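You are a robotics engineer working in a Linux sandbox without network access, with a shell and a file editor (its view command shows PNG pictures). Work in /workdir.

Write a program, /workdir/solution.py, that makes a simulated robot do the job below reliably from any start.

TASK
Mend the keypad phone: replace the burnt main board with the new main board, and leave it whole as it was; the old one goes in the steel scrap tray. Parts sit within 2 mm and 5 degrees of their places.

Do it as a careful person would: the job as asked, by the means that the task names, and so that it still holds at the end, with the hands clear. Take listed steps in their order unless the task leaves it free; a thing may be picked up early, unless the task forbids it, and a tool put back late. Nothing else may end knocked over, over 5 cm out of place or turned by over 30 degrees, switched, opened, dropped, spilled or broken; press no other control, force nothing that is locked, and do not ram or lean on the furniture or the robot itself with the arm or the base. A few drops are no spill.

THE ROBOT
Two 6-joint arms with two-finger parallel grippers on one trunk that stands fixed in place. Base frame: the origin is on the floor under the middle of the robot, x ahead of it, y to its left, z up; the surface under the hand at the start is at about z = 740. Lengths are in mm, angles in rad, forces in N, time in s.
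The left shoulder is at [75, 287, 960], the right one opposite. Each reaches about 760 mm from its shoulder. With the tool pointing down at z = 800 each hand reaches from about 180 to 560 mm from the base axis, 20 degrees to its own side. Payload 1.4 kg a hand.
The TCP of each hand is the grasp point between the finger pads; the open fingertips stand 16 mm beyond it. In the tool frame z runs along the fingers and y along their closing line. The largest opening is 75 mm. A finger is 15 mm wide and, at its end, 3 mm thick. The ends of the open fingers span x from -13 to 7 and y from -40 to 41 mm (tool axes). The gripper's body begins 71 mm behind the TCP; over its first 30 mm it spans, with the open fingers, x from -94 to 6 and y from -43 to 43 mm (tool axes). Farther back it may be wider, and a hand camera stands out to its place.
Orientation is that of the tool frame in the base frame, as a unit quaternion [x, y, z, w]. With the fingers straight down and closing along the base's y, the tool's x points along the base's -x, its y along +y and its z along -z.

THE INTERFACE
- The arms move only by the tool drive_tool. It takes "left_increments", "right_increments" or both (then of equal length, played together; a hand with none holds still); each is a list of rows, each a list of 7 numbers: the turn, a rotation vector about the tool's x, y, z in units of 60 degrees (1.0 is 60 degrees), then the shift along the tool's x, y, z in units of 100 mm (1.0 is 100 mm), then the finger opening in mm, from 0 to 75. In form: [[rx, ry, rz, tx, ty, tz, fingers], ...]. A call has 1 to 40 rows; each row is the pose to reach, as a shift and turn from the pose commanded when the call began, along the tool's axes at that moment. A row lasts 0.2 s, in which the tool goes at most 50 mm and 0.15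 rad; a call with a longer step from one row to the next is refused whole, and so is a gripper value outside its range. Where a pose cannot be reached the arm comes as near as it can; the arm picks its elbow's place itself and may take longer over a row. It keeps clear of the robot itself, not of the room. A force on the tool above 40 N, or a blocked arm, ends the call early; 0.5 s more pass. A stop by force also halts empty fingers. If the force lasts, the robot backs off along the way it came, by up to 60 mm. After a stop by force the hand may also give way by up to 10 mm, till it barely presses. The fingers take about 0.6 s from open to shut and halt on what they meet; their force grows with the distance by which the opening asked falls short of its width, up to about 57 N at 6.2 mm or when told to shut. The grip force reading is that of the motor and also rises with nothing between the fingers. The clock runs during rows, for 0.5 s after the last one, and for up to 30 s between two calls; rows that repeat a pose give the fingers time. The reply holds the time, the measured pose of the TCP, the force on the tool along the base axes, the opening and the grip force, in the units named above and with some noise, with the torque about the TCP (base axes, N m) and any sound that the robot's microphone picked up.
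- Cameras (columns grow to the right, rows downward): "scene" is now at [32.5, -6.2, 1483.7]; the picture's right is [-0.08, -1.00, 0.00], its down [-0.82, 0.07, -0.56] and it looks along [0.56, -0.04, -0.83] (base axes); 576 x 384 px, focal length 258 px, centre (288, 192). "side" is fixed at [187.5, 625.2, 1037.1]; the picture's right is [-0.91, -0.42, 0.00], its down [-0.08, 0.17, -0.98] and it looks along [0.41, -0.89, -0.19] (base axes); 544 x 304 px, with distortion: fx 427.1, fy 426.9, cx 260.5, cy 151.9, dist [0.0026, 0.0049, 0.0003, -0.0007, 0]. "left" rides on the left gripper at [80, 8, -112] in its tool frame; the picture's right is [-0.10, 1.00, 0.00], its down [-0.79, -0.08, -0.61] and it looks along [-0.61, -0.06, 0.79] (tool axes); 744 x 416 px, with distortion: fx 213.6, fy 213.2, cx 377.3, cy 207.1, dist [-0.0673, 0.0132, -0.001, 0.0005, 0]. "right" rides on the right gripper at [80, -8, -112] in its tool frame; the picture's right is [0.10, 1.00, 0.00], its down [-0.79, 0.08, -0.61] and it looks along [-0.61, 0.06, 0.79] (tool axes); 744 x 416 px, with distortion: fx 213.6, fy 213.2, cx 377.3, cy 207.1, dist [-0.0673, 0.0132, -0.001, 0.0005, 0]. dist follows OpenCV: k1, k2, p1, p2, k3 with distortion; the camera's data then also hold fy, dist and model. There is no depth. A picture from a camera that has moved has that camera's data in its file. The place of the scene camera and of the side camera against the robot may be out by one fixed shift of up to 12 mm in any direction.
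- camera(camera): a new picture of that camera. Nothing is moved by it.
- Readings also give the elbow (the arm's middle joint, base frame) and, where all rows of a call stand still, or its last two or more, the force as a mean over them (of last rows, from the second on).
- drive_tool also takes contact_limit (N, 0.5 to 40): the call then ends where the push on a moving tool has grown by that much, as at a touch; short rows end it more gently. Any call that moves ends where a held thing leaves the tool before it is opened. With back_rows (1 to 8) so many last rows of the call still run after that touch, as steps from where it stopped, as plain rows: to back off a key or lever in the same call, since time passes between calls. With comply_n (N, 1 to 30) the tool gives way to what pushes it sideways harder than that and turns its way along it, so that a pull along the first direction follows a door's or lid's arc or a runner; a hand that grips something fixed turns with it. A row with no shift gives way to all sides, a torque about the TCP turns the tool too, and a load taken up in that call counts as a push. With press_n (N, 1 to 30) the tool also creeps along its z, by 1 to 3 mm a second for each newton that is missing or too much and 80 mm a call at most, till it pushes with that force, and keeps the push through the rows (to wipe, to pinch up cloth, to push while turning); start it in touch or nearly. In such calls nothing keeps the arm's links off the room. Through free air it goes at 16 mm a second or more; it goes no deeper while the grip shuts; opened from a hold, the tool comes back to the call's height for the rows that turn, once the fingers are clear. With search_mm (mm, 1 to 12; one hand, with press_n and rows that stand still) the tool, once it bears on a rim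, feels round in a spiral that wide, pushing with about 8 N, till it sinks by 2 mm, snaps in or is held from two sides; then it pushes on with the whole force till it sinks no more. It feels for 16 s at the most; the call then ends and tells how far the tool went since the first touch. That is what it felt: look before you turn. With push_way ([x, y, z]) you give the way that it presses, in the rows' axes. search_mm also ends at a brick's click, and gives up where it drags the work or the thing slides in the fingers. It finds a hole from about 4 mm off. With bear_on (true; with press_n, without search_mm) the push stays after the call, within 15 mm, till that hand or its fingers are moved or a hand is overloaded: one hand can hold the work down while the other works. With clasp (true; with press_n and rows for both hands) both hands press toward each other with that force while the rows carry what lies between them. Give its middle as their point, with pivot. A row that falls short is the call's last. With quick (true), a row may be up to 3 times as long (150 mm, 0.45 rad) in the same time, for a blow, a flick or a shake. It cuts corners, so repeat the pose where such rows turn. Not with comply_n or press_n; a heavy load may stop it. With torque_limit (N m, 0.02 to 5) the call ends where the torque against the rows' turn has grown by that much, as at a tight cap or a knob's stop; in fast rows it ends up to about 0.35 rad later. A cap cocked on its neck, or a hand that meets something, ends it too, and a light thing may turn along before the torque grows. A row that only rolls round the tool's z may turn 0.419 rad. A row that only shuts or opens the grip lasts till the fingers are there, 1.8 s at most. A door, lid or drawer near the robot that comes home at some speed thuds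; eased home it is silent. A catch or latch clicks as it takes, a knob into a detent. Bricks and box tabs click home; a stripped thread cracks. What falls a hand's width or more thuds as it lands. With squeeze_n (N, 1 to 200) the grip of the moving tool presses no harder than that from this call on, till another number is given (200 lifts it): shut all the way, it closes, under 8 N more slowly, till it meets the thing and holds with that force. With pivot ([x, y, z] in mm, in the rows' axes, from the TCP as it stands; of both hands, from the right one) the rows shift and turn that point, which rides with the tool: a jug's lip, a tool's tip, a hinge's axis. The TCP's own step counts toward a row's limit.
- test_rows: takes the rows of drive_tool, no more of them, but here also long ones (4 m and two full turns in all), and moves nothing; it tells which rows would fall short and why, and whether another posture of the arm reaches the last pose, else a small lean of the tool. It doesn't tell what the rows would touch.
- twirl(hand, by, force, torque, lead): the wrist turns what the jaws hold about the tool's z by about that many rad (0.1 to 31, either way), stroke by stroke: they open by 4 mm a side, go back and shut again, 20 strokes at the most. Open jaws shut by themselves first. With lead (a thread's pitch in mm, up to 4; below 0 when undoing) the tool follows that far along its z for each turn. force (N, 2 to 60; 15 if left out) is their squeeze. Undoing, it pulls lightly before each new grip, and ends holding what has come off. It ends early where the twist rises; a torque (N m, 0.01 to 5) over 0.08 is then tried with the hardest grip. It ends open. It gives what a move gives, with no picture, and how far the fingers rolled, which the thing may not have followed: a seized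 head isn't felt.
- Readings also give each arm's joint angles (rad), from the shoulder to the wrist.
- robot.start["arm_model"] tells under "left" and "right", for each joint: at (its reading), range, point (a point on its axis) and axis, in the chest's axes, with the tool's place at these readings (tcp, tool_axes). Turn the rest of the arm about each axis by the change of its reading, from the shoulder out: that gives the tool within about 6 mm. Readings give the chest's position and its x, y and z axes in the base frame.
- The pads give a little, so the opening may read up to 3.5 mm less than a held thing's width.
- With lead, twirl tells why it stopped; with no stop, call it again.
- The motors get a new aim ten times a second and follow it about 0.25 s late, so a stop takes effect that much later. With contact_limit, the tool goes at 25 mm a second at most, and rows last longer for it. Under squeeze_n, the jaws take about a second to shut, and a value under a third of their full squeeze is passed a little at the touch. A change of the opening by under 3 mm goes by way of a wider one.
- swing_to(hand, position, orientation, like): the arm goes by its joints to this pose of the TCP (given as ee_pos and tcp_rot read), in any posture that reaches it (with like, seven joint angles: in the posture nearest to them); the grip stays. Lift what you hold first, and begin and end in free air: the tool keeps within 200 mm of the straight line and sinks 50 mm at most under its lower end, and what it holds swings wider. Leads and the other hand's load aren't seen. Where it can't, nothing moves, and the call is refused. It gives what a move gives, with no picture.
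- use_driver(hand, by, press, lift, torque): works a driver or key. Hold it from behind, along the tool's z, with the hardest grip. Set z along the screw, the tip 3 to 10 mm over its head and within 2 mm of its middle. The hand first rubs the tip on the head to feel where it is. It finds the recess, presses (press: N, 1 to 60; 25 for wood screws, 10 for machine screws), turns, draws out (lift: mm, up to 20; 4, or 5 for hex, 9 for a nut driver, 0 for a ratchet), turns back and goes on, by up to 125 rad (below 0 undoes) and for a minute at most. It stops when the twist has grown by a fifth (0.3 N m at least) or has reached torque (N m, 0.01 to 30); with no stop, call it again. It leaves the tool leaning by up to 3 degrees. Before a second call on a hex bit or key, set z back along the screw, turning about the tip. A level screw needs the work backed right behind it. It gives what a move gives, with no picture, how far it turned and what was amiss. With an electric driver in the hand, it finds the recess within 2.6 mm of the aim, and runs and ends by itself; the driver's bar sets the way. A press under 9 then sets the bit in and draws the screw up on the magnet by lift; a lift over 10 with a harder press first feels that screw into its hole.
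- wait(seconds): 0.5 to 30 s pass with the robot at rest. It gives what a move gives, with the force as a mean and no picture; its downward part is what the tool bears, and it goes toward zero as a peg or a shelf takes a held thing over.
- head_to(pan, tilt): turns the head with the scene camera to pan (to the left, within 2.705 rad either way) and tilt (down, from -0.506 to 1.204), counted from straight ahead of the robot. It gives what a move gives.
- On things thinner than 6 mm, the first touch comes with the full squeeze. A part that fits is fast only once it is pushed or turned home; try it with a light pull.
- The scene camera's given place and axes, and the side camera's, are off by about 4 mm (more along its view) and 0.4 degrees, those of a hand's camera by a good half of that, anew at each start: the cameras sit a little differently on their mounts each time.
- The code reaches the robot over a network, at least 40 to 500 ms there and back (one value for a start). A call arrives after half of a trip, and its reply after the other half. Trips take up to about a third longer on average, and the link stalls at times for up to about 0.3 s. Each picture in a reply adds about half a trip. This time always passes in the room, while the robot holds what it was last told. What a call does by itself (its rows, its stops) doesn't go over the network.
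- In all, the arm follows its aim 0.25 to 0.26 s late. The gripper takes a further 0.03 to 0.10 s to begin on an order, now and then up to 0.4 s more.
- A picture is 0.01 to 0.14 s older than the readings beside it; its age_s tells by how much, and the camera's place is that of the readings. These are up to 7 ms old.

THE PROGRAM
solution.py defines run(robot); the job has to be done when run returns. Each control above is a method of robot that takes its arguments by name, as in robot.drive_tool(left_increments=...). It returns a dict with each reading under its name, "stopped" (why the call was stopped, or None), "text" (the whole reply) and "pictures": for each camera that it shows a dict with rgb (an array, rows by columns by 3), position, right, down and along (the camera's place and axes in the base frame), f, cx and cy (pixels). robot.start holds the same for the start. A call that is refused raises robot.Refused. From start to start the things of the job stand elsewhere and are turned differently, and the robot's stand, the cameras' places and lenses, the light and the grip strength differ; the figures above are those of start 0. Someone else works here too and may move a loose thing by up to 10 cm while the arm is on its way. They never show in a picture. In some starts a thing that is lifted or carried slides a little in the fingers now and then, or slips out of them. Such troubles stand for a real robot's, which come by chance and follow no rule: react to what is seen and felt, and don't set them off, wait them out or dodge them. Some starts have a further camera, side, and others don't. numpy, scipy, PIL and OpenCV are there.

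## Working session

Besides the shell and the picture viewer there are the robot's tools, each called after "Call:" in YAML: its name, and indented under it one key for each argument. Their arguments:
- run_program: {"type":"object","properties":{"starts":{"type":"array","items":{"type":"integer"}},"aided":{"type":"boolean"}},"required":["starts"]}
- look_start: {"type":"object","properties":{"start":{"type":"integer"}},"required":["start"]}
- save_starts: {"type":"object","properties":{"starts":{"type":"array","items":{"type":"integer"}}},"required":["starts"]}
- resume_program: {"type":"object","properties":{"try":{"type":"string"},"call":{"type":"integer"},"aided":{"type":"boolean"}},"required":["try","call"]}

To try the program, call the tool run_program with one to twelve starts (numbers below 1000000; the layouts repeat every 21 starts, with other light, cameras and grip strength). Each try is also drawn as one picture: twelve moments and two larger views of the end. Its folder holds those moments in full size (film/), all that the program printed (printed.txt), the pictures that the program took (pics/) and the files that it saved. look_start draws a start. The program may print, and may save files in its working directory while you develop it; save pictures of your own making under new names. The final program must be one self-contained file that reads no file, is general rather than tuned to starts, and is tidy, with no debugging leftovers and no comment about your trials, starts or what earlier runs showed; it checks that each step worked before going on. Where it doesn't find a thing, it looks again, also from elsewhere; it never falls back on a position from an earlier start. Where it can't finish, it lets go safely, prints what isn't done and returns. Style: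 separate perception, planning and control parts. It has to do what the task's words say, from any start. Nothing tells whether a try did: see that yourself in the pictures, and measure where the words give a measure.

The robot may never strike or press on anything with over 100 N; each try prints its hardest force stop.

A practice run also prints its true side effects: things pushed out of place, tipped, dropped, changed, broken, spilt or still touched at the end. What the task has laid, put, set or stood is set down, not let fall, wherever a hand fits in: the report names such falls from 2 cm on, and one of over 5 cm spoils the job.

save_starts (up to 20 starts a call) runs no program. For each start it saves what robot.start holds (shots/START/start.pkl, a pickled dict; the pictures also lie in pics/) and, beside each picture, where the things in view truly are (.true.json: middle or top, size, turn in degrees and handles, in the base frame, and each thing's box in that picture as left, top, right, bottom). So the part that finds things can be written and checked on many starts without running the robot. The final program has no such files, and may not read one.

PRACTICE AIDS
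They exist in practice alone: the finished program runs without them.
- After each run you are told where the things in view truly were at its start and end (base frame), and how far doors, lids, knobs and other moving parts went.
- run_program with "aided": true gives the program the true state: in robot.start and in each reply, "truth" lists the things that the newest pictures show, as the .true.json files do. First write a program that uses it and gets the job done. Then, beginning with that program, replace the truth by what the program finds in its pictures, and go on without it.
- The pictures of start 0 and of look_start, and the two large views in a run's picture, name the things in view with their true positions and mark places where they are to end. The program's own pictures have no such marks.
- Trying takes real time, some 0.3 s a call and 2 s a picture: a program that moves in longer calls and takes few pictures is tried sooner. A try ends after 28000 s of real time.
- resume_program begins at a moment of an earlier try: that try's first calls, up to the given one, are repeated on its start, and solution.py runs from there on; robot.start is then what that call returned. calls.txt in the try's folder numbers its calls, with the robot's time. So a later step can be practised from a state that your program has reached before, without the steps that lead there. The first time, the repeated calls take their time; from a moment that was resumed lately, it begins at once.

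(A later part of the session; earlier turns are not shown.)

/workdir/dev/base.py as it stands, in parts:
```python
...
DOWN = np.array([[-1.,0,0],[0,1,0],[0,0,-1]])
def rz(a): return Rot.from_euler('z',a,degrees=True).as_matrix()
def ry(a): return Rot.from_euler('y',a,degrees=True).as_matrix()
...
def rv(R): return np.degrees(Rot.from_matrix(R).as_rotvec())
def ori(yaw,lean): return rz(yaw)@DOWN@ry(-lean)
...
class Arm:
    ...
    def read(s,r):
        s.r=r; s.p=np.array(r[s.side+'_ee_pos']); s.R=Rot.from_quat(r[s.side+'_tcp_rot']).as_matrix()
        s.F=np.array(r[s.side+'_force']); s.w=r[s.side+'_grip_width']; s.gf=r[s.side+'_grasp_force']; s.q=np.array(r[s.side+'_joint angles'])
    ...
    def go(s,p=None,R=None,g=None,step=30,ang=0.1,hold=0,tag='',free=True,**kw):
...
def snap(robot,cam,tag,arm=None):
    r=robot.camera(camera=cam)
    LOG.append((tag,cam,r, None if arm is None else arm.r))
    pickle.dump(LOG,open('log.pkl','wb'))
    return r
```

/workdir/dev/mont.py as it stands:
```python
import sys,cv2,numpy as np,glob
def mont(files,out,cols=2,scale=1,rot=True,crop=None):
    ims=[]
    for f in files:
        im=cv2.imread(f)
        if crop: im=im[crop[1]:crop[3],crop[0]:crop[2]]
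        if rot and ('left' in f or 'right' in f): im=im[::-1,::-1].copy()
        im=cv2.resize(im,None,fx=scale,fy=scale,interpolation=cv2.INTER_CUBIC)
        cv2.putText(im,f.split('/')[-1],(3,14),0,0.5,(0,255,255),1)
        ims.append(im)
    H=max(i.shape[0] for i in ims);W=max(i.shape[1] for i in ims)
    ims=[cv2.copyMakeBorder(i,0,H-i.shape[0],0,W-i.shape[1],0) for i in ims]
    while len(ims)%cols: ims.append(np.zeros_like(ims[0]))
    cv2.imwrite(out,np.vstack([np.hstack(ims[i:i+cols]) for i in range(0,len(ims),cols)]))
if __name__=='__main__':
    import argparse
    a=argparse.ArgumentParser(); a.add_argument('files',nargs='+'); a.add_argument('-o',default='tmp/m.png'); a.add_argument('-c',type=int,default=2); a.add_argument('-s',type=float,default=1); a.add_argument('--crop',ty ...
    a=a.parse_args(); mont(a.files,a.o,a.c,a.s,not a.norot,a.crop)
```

View /workdir/tmp/m.png

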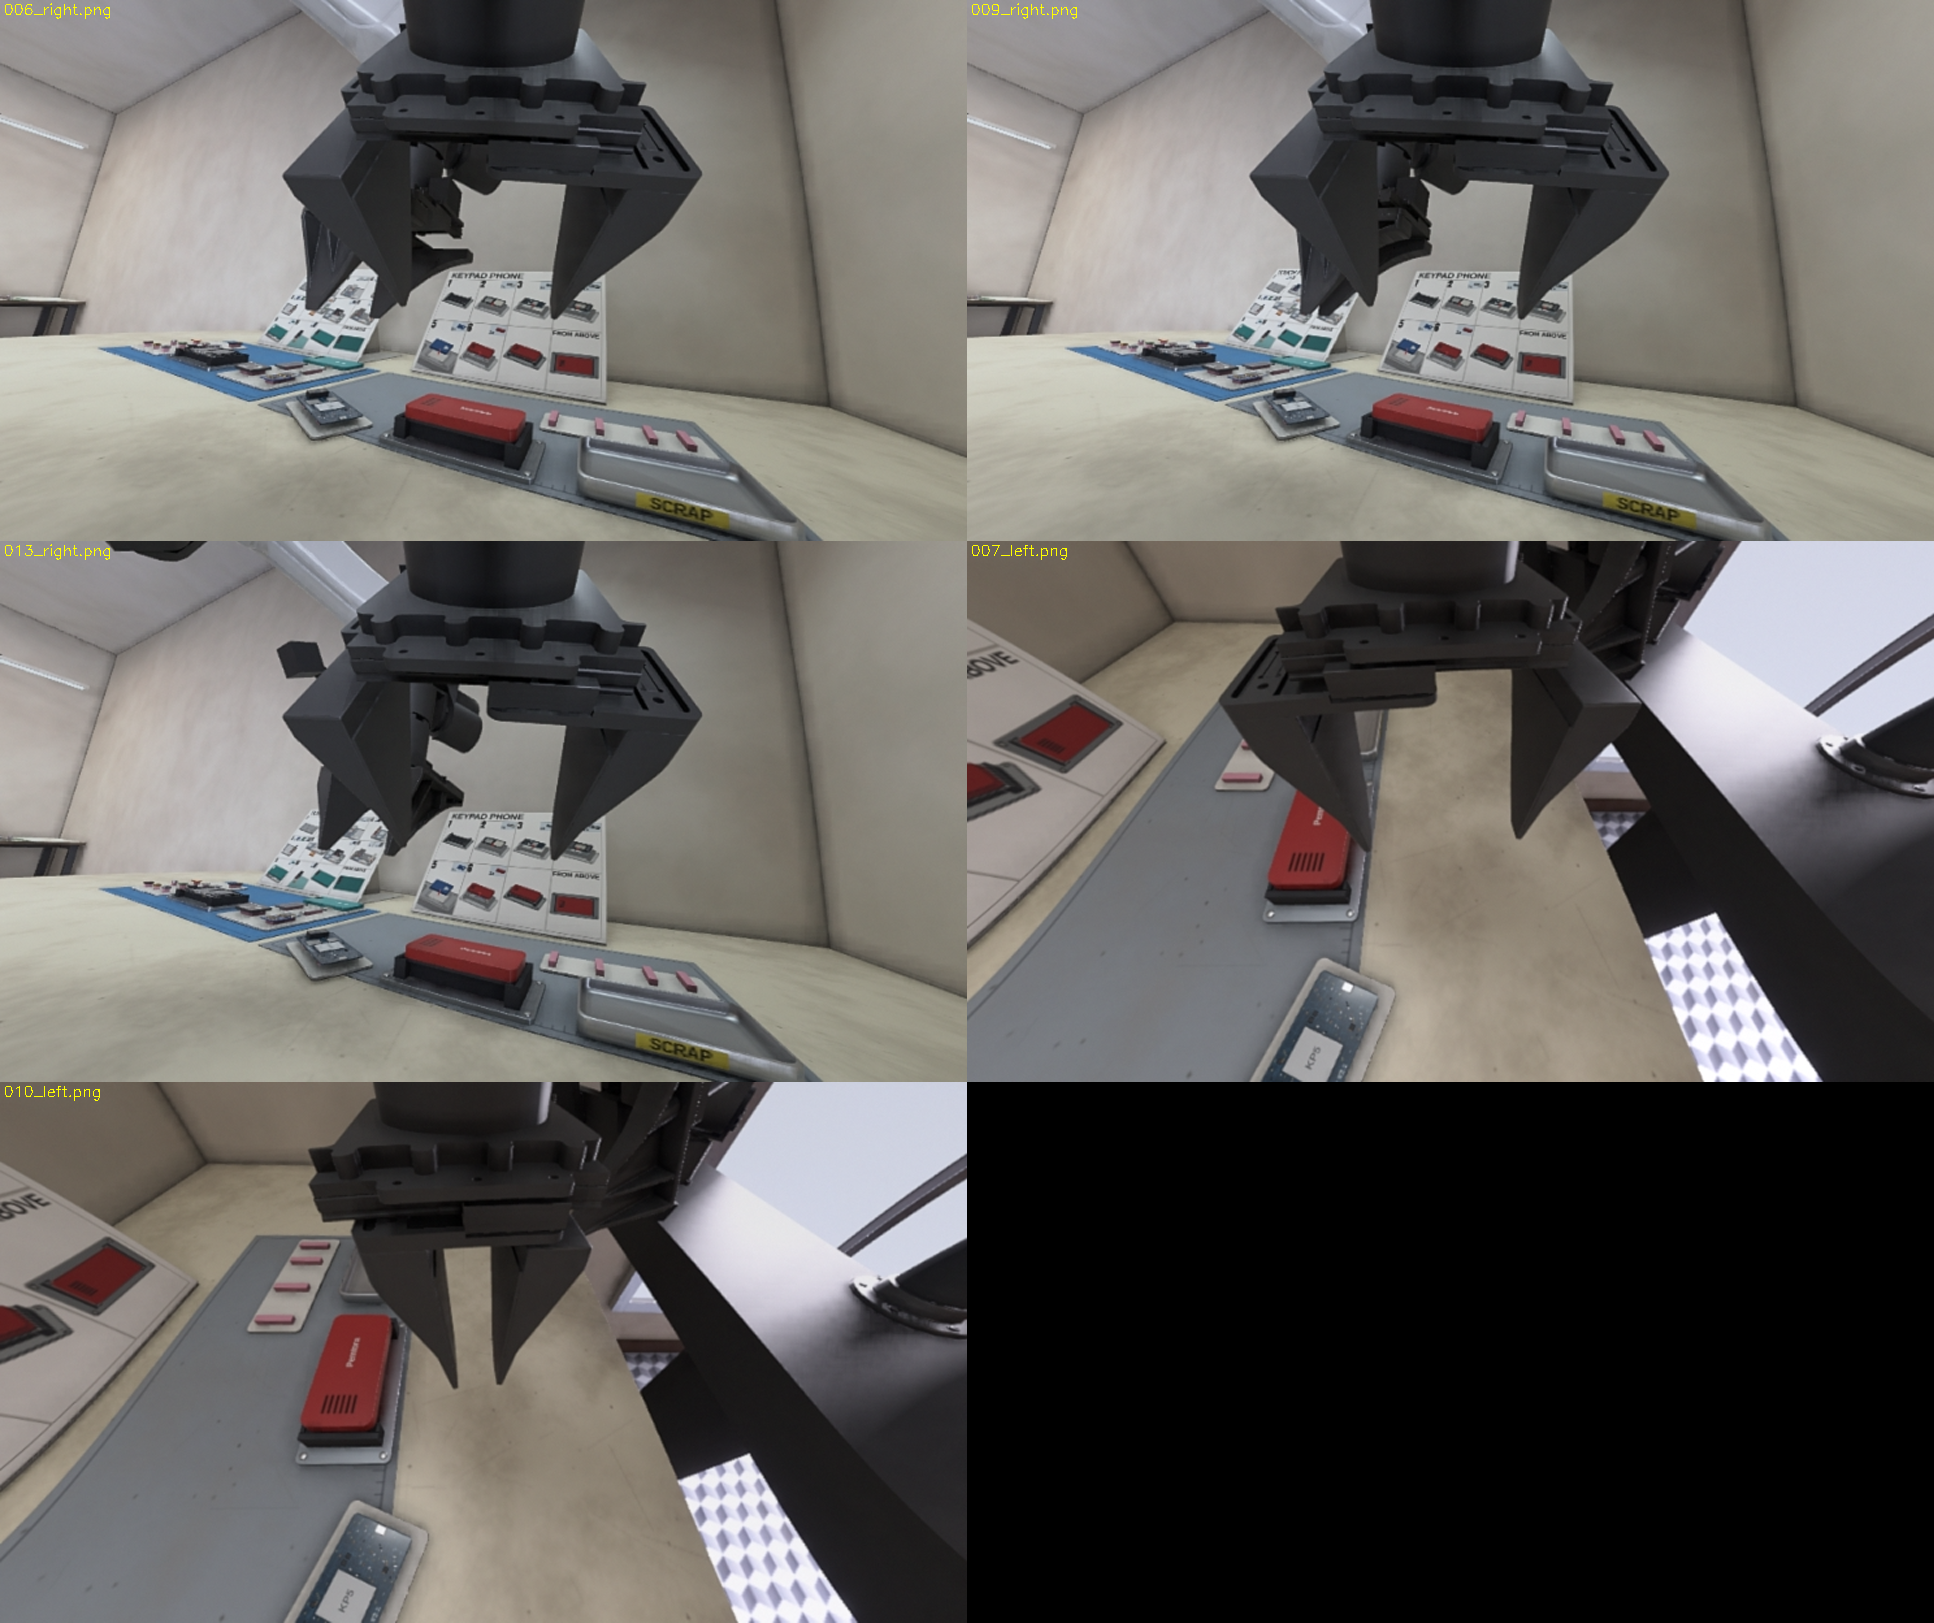

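View /workdir/tmp/m2.png

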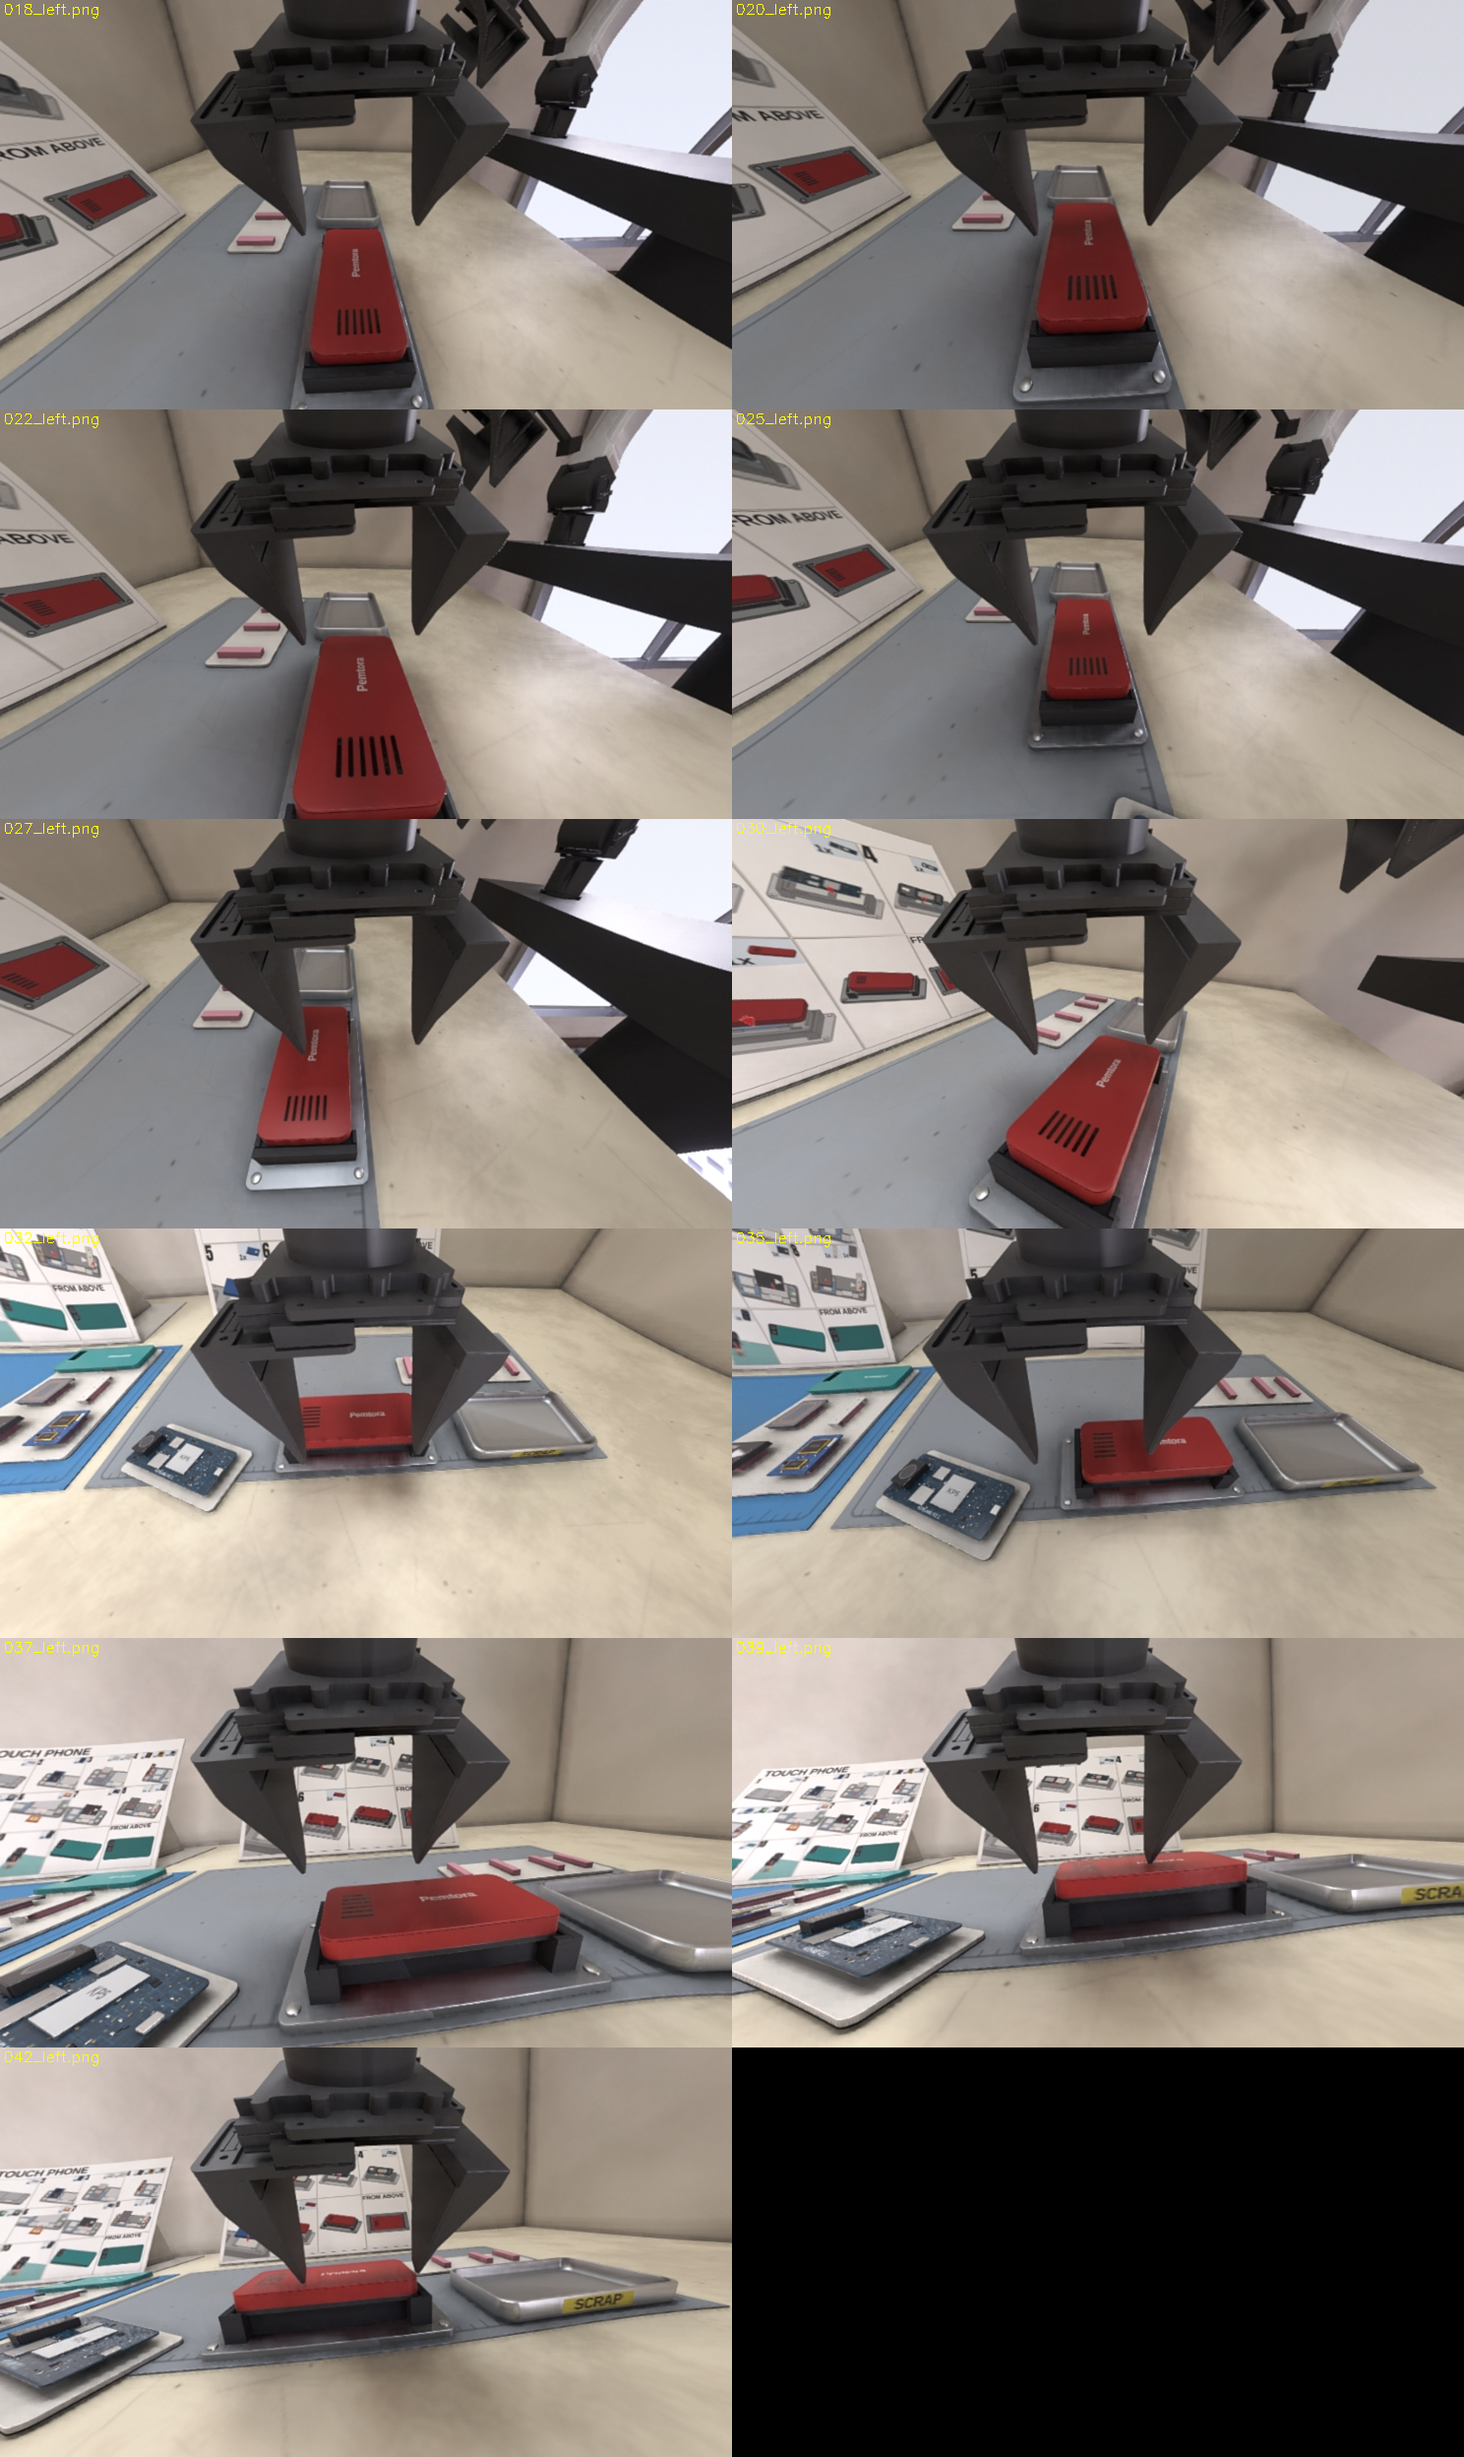

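```bash
cd /workdir
cat > dev/vis.py <<'EOF'
def T(R=np.eye(3),p=(0,0,0)):
    M=np.eye(4); M[:3,:3]=R; M[:3,3]=p; return M
def inv(M): return T(M[:3,:3].T,-M[:3,:3].T@M[:3,3])
def ap(M,X): return np.asarray(X,float)@M[:3,:3].T+M[:3,3]
def twist(v): return T(cv2.Rodrigues(np.radians(np.asarray(v[3:],float)))[0],v[:3])
def untwist(M): return np.r_[M[:3,3],rv(M[:3,:3])]
class Pic:
    def __init__(s,d):
        s.rgb=d['rgb']; s.img=d['rgb'].astype(np.float32)
        s.T=T(Rot.from_matrix(np.array([d['right'],d['down'],d['along']]).T).as_matrix(),d['position'])
        s.f=np.array([d['f'],d.get('fy',d['f'])]); s.c=np.array([d['cx'],d['cy']])+PIXOFF; s.k=np.array(d.get('dist',np.zeros(5)),float)
    def proj(s,X):
        z=np.maximum(X[...,2],1.); x=X[...,0]/z; y=X[...,1]/z; r=np.minimum(x*x+y*y,6.); k=s.k
        g=1+r*(k[0]+r*(k[1]+r*k[4]))
        return np.stack([x*g+2*k[2]*x*y+k[3]*(r+2*x*x),y*g+k[2]*(r+2*y*y)+2*k[3]*x*y],-1)*s.f+s.c
    def ray(s,uv):
        K=np.array([[s.f[0],0,s.c[0]],[0,s.f[1],s.c[1]],[0,0,1]])
        n=cv2.undistortPointsIter(np.asarray(uv,float).reshape(-1,1,2),K,s.k,None,None,(3,40,1e-9)).reshape(-1,2)
        return np.c_[n,np.ones(len(n))]
    def sample(s,uv,img=None):
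        uv=uv.astype(np.float32)
        return cv2.remap(s.img if img is None else img,uv[...,0],uv[...,1],cv2.INTER_LINEAR,borderMode=cv2.BORDER_REPLICATE)
PIXOFF=-0.5
def rrect(a,b,r,step=2.,c=(0,0)):
    """points and outward normals round a rounded rectangle a x b"""
    P=[];N=[]
    for k in range(4):
        n=np.array([np.cos(k*np.pi/2),np.sin(k*np.pi/2)]); t=np.array([-n[1],n[0]])
        h,w=(a/2,b/2) if k%2==0 else (b/2,a/2)
        m=int(round(2*(w-r)/step)) if not isinstance(step,tuple) else step[k%2]
        for u in (np.arange(m)+.5)/max(m,1)*2-1: P.append(n*h+t*u*(w-r)); N.append(n)
        m=int(round(r*np.pi/2/step)) if not isinstance(step,tuple) else step[2]
        for u in (np.arange(m)+.5)/max(m,1)*np.pi/2:
            d=n*np.cos(u)+t*np.sin(u); P.append(n*(h-r)+t*(w-r)+d*r); N.append(d)
    return np.array(P)+c,np.array(N)
def ortho(pic,M,z,xr,yr,ppm=6,gamma=1,grid=10):
    """M: object->camera. picture x = object x, picture y = -object y"""
    xs=np.arange(xr[0],xr[1],1/ppm); ys=np.arange(yr[1],yr[0],-1/ppm)
    X=np.stack([*np.meshgrid(xs,ys),np.full((len(ys),len(xs)),z)],-1)
    uv=pic.proj(ap(M,X)).astype(np.float32)
    im=cv2.remap(pic.rgb,uv[...,0],uv[...,1],cv2.INTER_CUBIC)
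    im=(255*(im/255.)**gamma).astype(np.uint8)[...,::-1].copy()
    if grid:
        for x in range(int(np.ceil(xr[0]/grid))*grid,int(xr[1]),grid):
            u=int(round((x-xr[0])*ppm)); cv2.putText(im,str(x),(u-8,10),0,0.35,(0,255,255),1)
            for y in range(int(np.ceil(yr[0]/grid))*grid,int(yr[1]),grid):
                v=int(round((yr[1]-y)*ppm)); cv2.circle(im,(u,v),1,(0,255,0),-1)
        for y in range(int(np.ceil(yr[0]/grid))*grid,int(yr[1]),grid):
            cv2.putText(im,str(y),(0,int((yr[1]-y)*ppm)+4),0,0.35,(0,255,255),1)
    return im
def finger_mask(pic,side):
    return None
EOF
cat > tmp/t4.py <<'EOF'
exec(open('dev/base.py').read()); exec(open('dev/kin.py').read()); exec(open('dev/vis.py').read())
from scipy.optimize import least_squares
from scipy import ndimage as ni
log=pickle.load(open('runs/004_start1/log.pkl','rb'))
J=T(rz(-90),[507,15,742])   # phone frame: x along the phone away from the grille, z above mat
P,N=rrect(128,60,11)
def sil(M):
    c=inv(M)[:3,3]; vis=((c[:2]-P)*N).sum(1)>0
    return np.c_[P,np.where(vis,28.,38.7)]
out=[];res=[]
for i,(tag,cam,r,ar) in enumerate(log):
    if tag!='c': continue
    pic=Pic(r['pictures'][cam]); im=pic.img
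    red=(im[...,0]-0.5*(im[...,1]+im[...,2]))/(im.sum(2)+30)
    M0=inv(pic.T)@J
    m=red>0.16; lab,n=ni.label(m); uv=pic.proj(ap(M0,[[0,0,39]]))[0]
    cm=np.array(ni.center_of_mass(m,lab,range(1,n+1)))[:,::-1]; sz=ni.sum(m,lab,range(1,n+1))
    k=np.argmin(np.linalg.norm(cm-uv,axis=1)+1000*(sz<500)); m=ni.binary_fill_holes(lab==k+1)
    sd=(ni.distance_transform_edt(~m)-ni.distance_transform_edt(m)); sd=(sd-0.5*np.sign(sd)).astype(np.float32)
    v=np.zeros(6)
    for sc in (10,3,1,0.5):
        def f(v):
            M=M0@twist(v); uv=pic.proj(ap(M,sil(M)))
            ok=(uv[:,1]>2)
            return np.r_[ni.map_coordinates(sd,uv.T[::-1],order=1,mode='nearest')*ok,v/10]
        v=least_squares(f,v,loss='cauchy',f_scale=sc,diff_step=None,x_scale=1).x
    M=M0@twist(v); Tc=J@inv(M)
    tool=T(Rot.from_quat(ar['left_tcp_rot']).as_matrix(),ar['left_ee_pos']); tt=Tc@inv(pic.T)@tool
    print(i,'tcp err',tt[:3,3]-tool[:3,3],'rot',rv(tt[:3,:3]@tool[:3,:3].T),'res',np.median(abs(f(v))).round(2),np.array(ar['left_joint angles']))
    res.append((i,M))
pickle.dump(res,open('tmp/poses4.pkl','wb'))
D=dict(res)
ims=[ortho(Pic(log[i][2]['pictures']['left']),D[i],z,(-100,100),(-55,55),4,0.6) for i,z in((6,4),(9,4),(13,4),(12,4),(6,39),(9,39))]
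cv2.imwrite('tmp/m.png',np.vstack([np.hstack(ims[k:k+2]) for k in(0,2,4)]))
EOF
python3 tmp/t4.py
```

```text
5 tcp err [-7.66  9.44 -9.38] rot [ 1.24 -0.06  1.15] res 0.37 [ 0.52  1.02  0.    0.81  1.08  1.2  -1.01]
6 tcp err [-4.85 11.55 -8.23] rot [0.67 0.11 1.34] res 0.32 [ 0.52  1.03  0.    0.91  0.96  1.2  -1.01]
7 tcp err [ -0.53   2.84 -12.63] rot [ 5.19  5.8  -0.17] res 0.27 [ 0.55  1.07  0.    0.85  0.92  1.14 -0.95]
8 tcp err [-5.75 10.42 -7.29] rot [0.95 0.52 1.59] res 0.33 [ 0.48  1.01  0.    0.91  1.05  1.25 -1.06]
9 tcp err [ -3.43  12.77 -12.32] rot [1.28 0.84 2.46] res 0.33 [ 0.64  1.07  0.    0.79  1.19  1.46 -0.93]
10 tcp err [ -4.14  10.7  -12.47] rot [-0.24  0.5   0.28] res 0.39 [ 0.54  0.93  0.    1.11  0.64  1.33 -0.45]
11 tcp err [ 7.45 13.93 26.89] rot [ 2.03 18.41  2.92] res 0.37 [0.62 1.1  0.   0.72 1.26 1.6  0.62]
12 tcp err [-1.01  0.39 -0.53] rot [-0.3  -0.07  0.4 ] res 7.89 [0.5  0.97 0.   0.98 1.04 1.65 0.5 ]
13 tcp err [-1.59  0.42 -0.07] rot [-0.09 -0.81  0.47] res 17.9 [0.61 0.71 0.   1.63 0.12 1.99 0.47]
14 tcp err [-25.44  11.62 -15.94] rot [  0.51 -26.02  -2.82] res 0.29 [ 0.68  0.63  0.    1.91 -0.16  2.08  0.48]
15 tcp err [-0.73 -0.15 -0.98] rot [-0.32 -0.11  0.02] res 16.45 [0.79 0.76 0.   1.6  0.17 2.11 0.62]
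```

View /workdir/tmp/m.png

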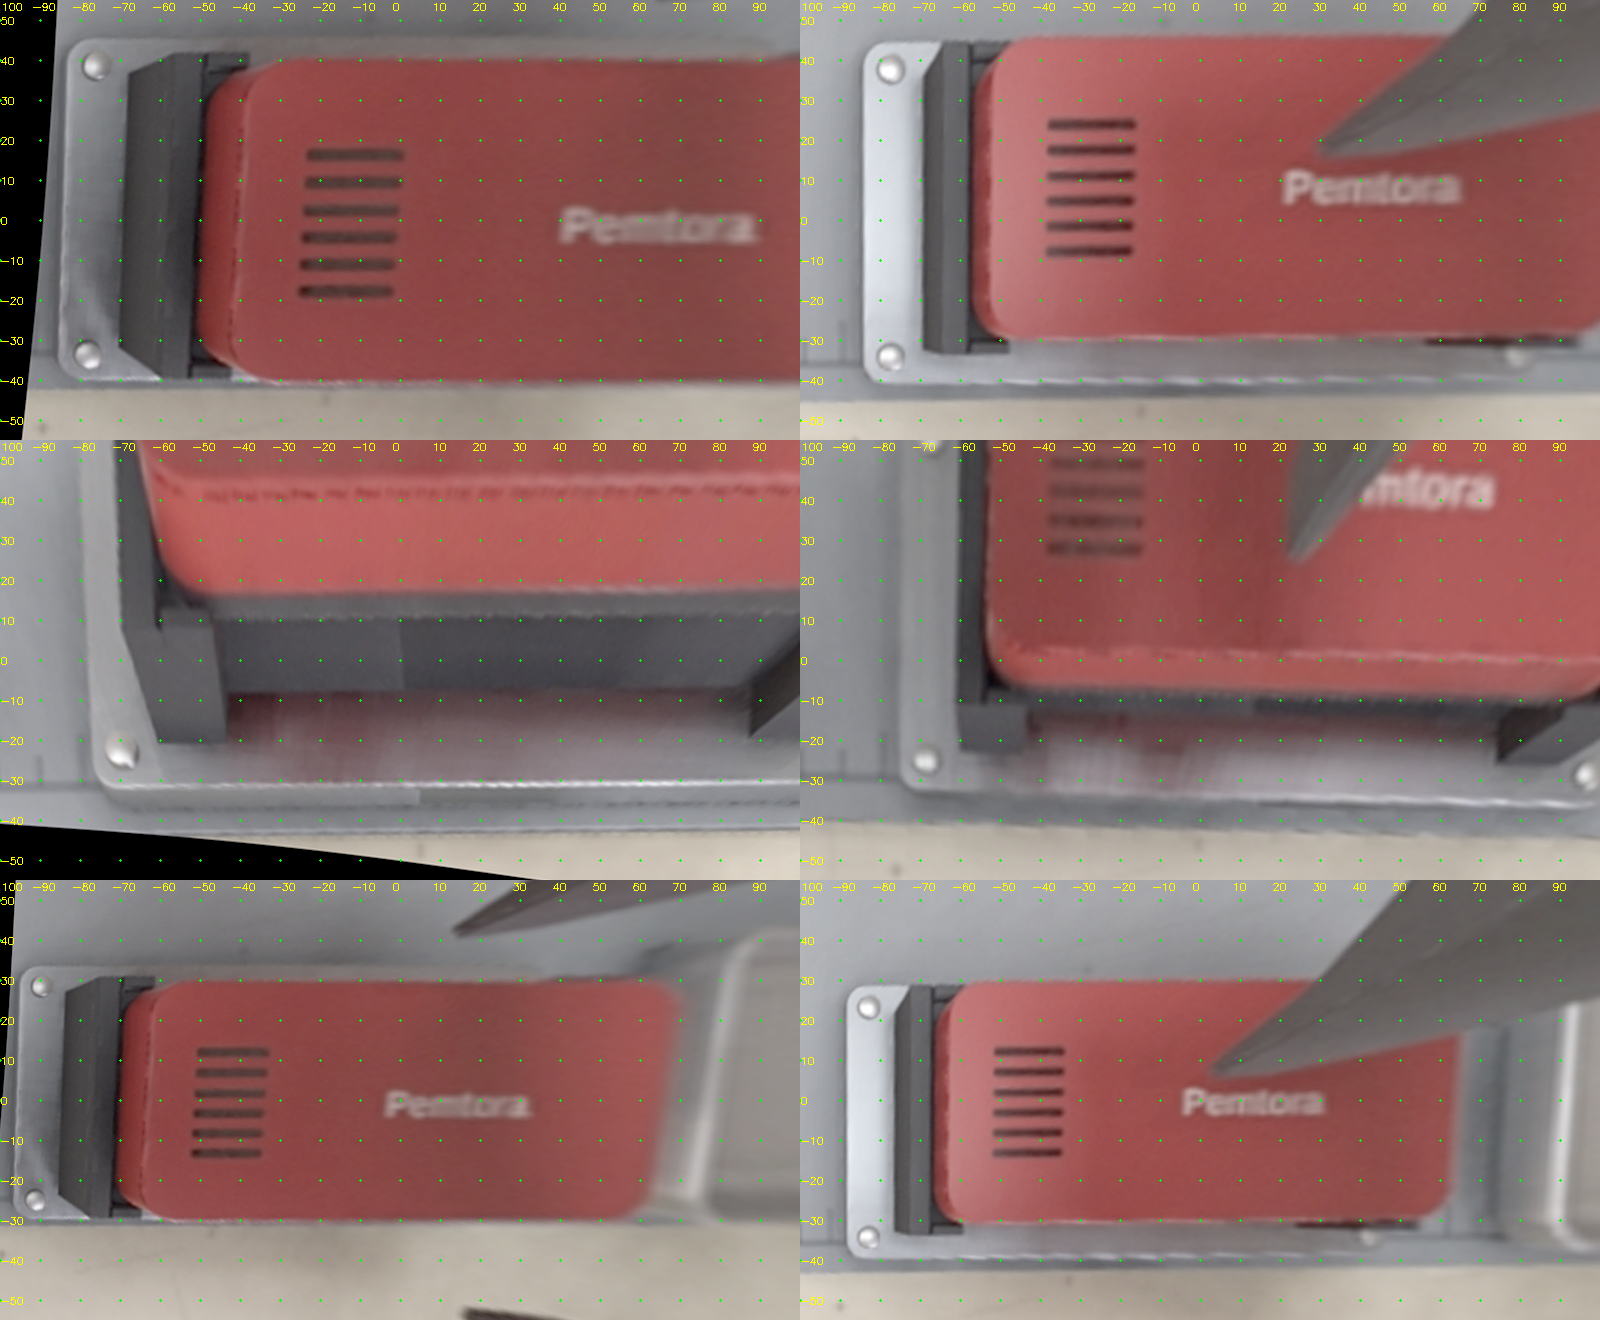

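```bash
cd /workdir; cat shots/1/pics/000_side.json; echo; cat > dev/e1.py <<'EOF'
def run(robot):
    L=Arm(robot,'left'); R=Arm(robot,'right')
    s=robot.start['pictures']['side']
    R.go([300,-250,950],ori(0,30))
    p=np.array(s['position'])+200*np.array(s['along']); print(p)
    L.go([400,80,900],ori(-45,0))
    L.go([450,60,880],ori(-90,20))
    L.go([511.5,4,830],ori(-91.3,20)); snap(robot,'left','c',L)
    L.go([511.5,4,796],ori(-91.3,20),step=8); snap(robot,'left','c',L)
    R.go([370,-30,830],ori(10,45)); snap(robot,'right','obs',R)
    L.go(g=66);L.go(g=50,hold=3); snap(robot,'left','c',L); snap(robot,'right','obs',R)
    for k in range(10):
        L.go(L.cp+[0,0,4],free=False)
        if k%3==2: snap(robot,'right','obs',R)
    snap(robot,'left','c',L)
EOF
cat dev/base.py dev/e1.py > solution.py
```

```text
{"position": [317.2, 728.0, 1218.3], "right": [-0.9577, -0.2878, 0.0], "down": [-0.1231, 0.4094, -0.904], "along": [0.2602, -0.8658, -0.4275], "f": 424.6, "cx": 260.5, "cy": 151.9, "fy": 424.4, "dist": [0.0026, 0.0049, 0.0003, -0.0007, 0], "model": "radial", "age_s": 0.107}
```

Call:
run_program:
  starts: [1]
  aided: true

```text
start 1: the program ran to its end; ended at 28 s after 27 calls; force stops 0; side effects: kp cover is still touched; picture: runs/005_start1/film.png
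truly, at the start (base frame, mm): new main board middle [485.0, 201.0, 758.0], turned -113.0 degrees; front shell middle [507.0, 15.0, 769.0], turned -90.0 degrees; red back cover middle [507.0, 15.0, 776.0], turned -90.0 degrees; scrap top [512.0, -180.0, 746.0], turned -90.0 degrees; parts stand middle [485.0, 201.0, 748.0], turned -113.0 degrees; steel scrap tray middle [512.0, -180.0, 751.0], turned -90.0 degrees; blue main board middle [538.0, 377.0, 755.0], turned -90.0 degrees
truly, at the end (base frame, mm): new main board middle [485.0, 201.0, 758.0], turned -113.0 degrees; blue phone battery middle [507.0, 3.0, 777.0], turned -90.0 degrees; front shell middle [507.0, 15.0, 769.0], turned -90.0 degrees; grey middle frame middle [507.0, 15.0, 775.0], turned -90.0 degrees; red back cover middle [506.0, 16.0, 805.0], turned -90.0 degrees; burnt main board middle [507.0, 15.0, 775.0], turned -90.0 degrees; scrap top [512.0, -180.0, 746.0], turned -90.0 degrees; parts stand middle [485.0, 201.0, 748.0], turned -113.0 degrees; steel scrap tray middle [512.0, -180.0, 751.0], turned -90.0 degrees; parts stand middle [625.0, -155.0, 748.0], turned -90.0 degrees; leaflet middle [867.0, 59.0, 873.0], turned -92.0 degrees; blue main board middle [538.0, 377.0, 755.0], turned -90.0 degrees; white speaker cover middle [612.0, 389.0, 752.0], turned -90.0 degrees; parts stand middle [610.0, 425.0, 748.0], turned -90.0 degrees; black phone battery middle [538.0, 459.0, 757.0], turned -90.0 degrees; teal back cover middle [692.0, 425.0, 751.0], turned -90.0 degrees
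5  1.26  1.57 -0.19] 
 l t 6.7 cmd [450.  60. 880.] err [-2.3  0.   1.8] rot [ 0.3  0.  -0. ] F [ 4.  -2.   0.9] w 75.2 0.0 q [ 0.53  0.68  0.    1.28  1.    1.28 -1.02] 
 l t 8.4 cmd [511.5   4.  830. ] err [1.9 2.1 1.1] rot [-0.3 -0.8  0.3] F [-11.6   6.7  -0.3] w 75.2 0.0 q [ 0.55  1.18  0.    0.58  1.19  1.27 -1.01] 
 l t 10.5 cmd [511.5   4.  796. ] err [ 0.6  2.5 -3. ] rot [0.2 0.1 0.2] F [12.5 -7.5 -1.6] w 75.2 0.2 q [ 0.55  1.21  0.    0.67  1.09  1.27 -1.01] 
 r t 13.2 cmd [370. -30. 830.] err [-1.8 -3.3  2.5] rot [-0.3  0.1 -0.1] F [-3.8 -4.   1.9] w 75.3 0.0 q [ 0.85  0.33  0.    2.22 -0.07  2.03  0.51] 
 l t 14.7 cmd [511.5   4.  796. ] err [-0.7  2.  -4.6] rot [0.3 0.3 0.2] F [ 3.8 -2.5 -0.7] w 66.0 0.1 q [ 0.55  1.21  0.    0.68  1.08  1.27 -1.01] 
 l t 16.4 cmd [511.5   4.  796. ] err [-1.5  2.8 -4.2] rot [0.4 0.7 0.3] F [-5.1  2.4  0. ] w 59.1 50.9 q [ 0.55  1.21  0.    0.66  1.1   1.27 -1.01] 
 l t 17.9 cmd [511.5   4.  800. ] err [-1.7  2.8 -7.8] rot [0.4 0.9 0.1] F [-7.5  4.1 -1.5] w 59.1 50.9 q [ 0.55  1.22  0.    0.66  1.1   1.27 -1.01] 
   >> ['heard: pop']
 l t 18.8 cmd [511.5   4.  804. ] err [ -1.8   2.9 -11.4] rot [0.5 0.9 0.1] F [-7.8  4.3 -3.7] w 59.1 50.7 q [ 0.55  1.22  0.    0.64  1.11  1.27 -1.01] 
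 l t 19.7 cmd [511.5   4.  808. ] err [ -2.3   2.4 -15.1] rot [0.5 1.  0.1] F [-4.9  3.7 -4.6] w 59.1 50.7 q [ 0.56  1.22  0.    0.64  1.12  1.27 -1.01] 
 l t 21.1 cmd [511.5   4.  812. ] err [ -2.2   3.2 -18.7] rot [0.7 1.  0.1] F [-14.1   8.1  -4.8] w 59.1 50.7 q [ 0.55  1.23  0.    0.63  1.13  1.27 -1.01] 
 l t 22.0 cmd [511.5   4.  816. ] err [ -2.7   2.3 -21.5] rot [ 0.8  1.1 -0. ] F [-7.7  3.6 -5.2] w 59.1 51.3 q [ 0.56  1.23  0.    0.62  1.13  1.27 -1.01] 
 l t 22.9 cmd [511.5   4.  820. ] err [ -2.2   2.2 -24.5] rot [ 1.   1.1 -0. ] F [ 1.1 -0.8 -7.4] w 59.1 50.6 q [ 0.56  1.24  0.    0.6   1.15  1.27 -1.01] 
 l t 24.3 cmd [511.5   4.  824. ] err [ -1.7   1.2 -27.1] rot [ 1.   1.2 -0.1] F [12.6 -6.5 -9.3] w 59.1 50.7 q [ 0.56  1.25  0.    0.56  1.17  1.27 -1.01] 
 l t 25.3 cmd [511.5   4.  828. ] err [ -2.    2.2 -31. ] rot [1.1 1.2 0. ] F [-5.3  2.  -9. ] w 59.1 51.0 q [ 0.56  1.25  0.    0.56  1.17  1.28 -1.01] 
 l t 26.3 cmd [511.5   4.  832. ] err [ -1.    1.3 -34.1] rot [ 1.1  1.4 -0. ] F [  6.5  -4.4 -10.1] w 59.1 51.3 q [ 0.56  1.27  0.    0.52  1.2   1.28 -1.01] 
 l t 27.6 cmd [511.5   4.  836. ] err [  0.5   0.9 -13.1] rot [0.6 0.6 0. ] F [ 3.1 -1.4 -1.1] w 59.1 50.5 q [ 0.56  1.25  0.    0.47  1.25  1.28 -1.01]
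```

```bash
cd /workdir/runs/005_start1/pics; ls *.png | tr '\n' ' '; python3 /workdir/dev/mont.py $(ls 0*_right.png | sed -n '2,3p;6p') $(ls 0*_left.png | sed -n '3,5p') --crop 200 10 560 250 -s 1.6 -c 3 -o /workdir/tmp/m.png; cd /workdir; python3 -c "
import pickle
log=pickle.load(open('runs/005_start1/log.pkl','rb'))
for t in log[-1][2]['truth']['things'] if isinstance(log[-1][2]['truth'],dict) else log[-1][2]['truth']: print(t)
" | grep -E "battery|frame|burnt|shell|red"
```

```text
000_left.png 000_right.png 000_scene.png 000_side.png 006_left.png 008_left.png 011_right.png 014_left.png 015_right.png 020_right.png 024_right.png 029_right.png 031_left.png {'name': 'front shell', 'centre': [507.0, 15.0, 769.0], 'size': [127.0, 59.0, 6.0], 'yaw': -90.0, 'tilt': 0, 'foot_top_z': [766.0, 772.0]}
{'name': 'grey middle frame', 'centre': [507.0, 15.0, 775.0], 'size': [124.0, 56.0, 9.0], 'yaw': -90.0, 'tilt': 0, 'foot_top_z': [770.0, 779.0]}
{'name': 'red back cover', 'centre': [506.0, 16.0, 805.0], 'size': [128.0, 60.0, 11.0], 'yaw': -90.0, 'tilt': 0, 'foot_top_z': [799.0, 811.0]}
{'name': 'burnt main board', 'centre': [507.0, 15.0, 775.0], 'size': [114.0, 50.0, 9.0], 'yaw': -90.0, 'tilt': 0, 'foot_top_z': [770.0, 779.0]}
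{'name': 'black phone battery', 'centre': [538.0, 459.0, 757.0], 'size': [52.0, 38.0, 5.0], 'yaw': -90.0, 'tilt': 0, 'foot_top_z': [754.0, 759.0]}
```

View /workdir/tmp/m.png

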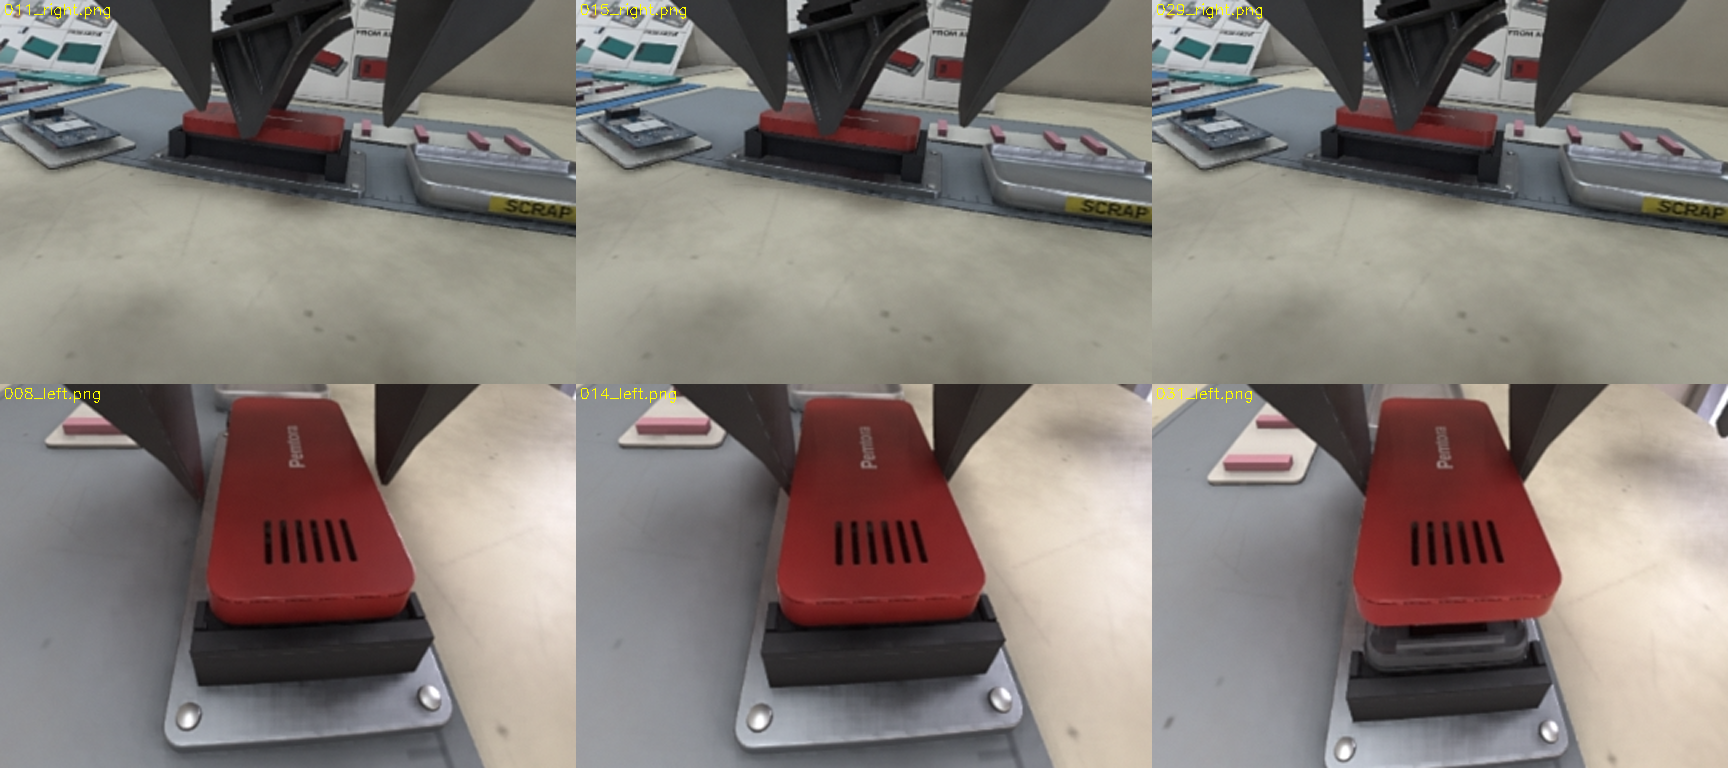

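```bash
cd /workdir
cat > dev/e1.py <<'EOF'
def run(robot):
    L=Arm(robot,'left'); R=Arm(robot,'right')
    L.g=50
    L.go(L.cp+[0,0,10])
    R.go([300,-250,900],ori(0,30))
    L.go([400,130,830])
    L.go([400,130,775])
    L.go([400,130,752],step=5,free=False); snap(robot,'left','put',L)
    L.go(g=75,hold=2,free=False);  snap(robot,'left','put',L)
    L.go([400,130,850]);  snap(robot,'left','put',L)
    for p,Q in [([511,4,830],ori(-91,20)),([511,-15,815],ori(-91,20)),([511,-50,815],ori(-91,30)),([460,-5,820],ori(-91,5)),([440,10,815],ori(90,-20)),([500,30,825],ori(-30,20)),([520,30,820],ori(0,25)),([550,30,815],ori(0,35)),([510,30,810],ori(0,45))]:
        if Q[1,0]<-0.5: continue
        L.go(p,Q); snap(robot,'left','c',L)
    L.go([450,250,880],ori(0,20))
    R.go([450,-60,880],ori(45,20))
    for p,Q in [([507,15,830],ori(90,25)),([507,40,815],ori(90,30))]:
        R.go(p,Q); snap(robot,'right','c',R)
EOF
cat dev/base.py dev/e1.py > solution.py
```

```text
(no output)
```

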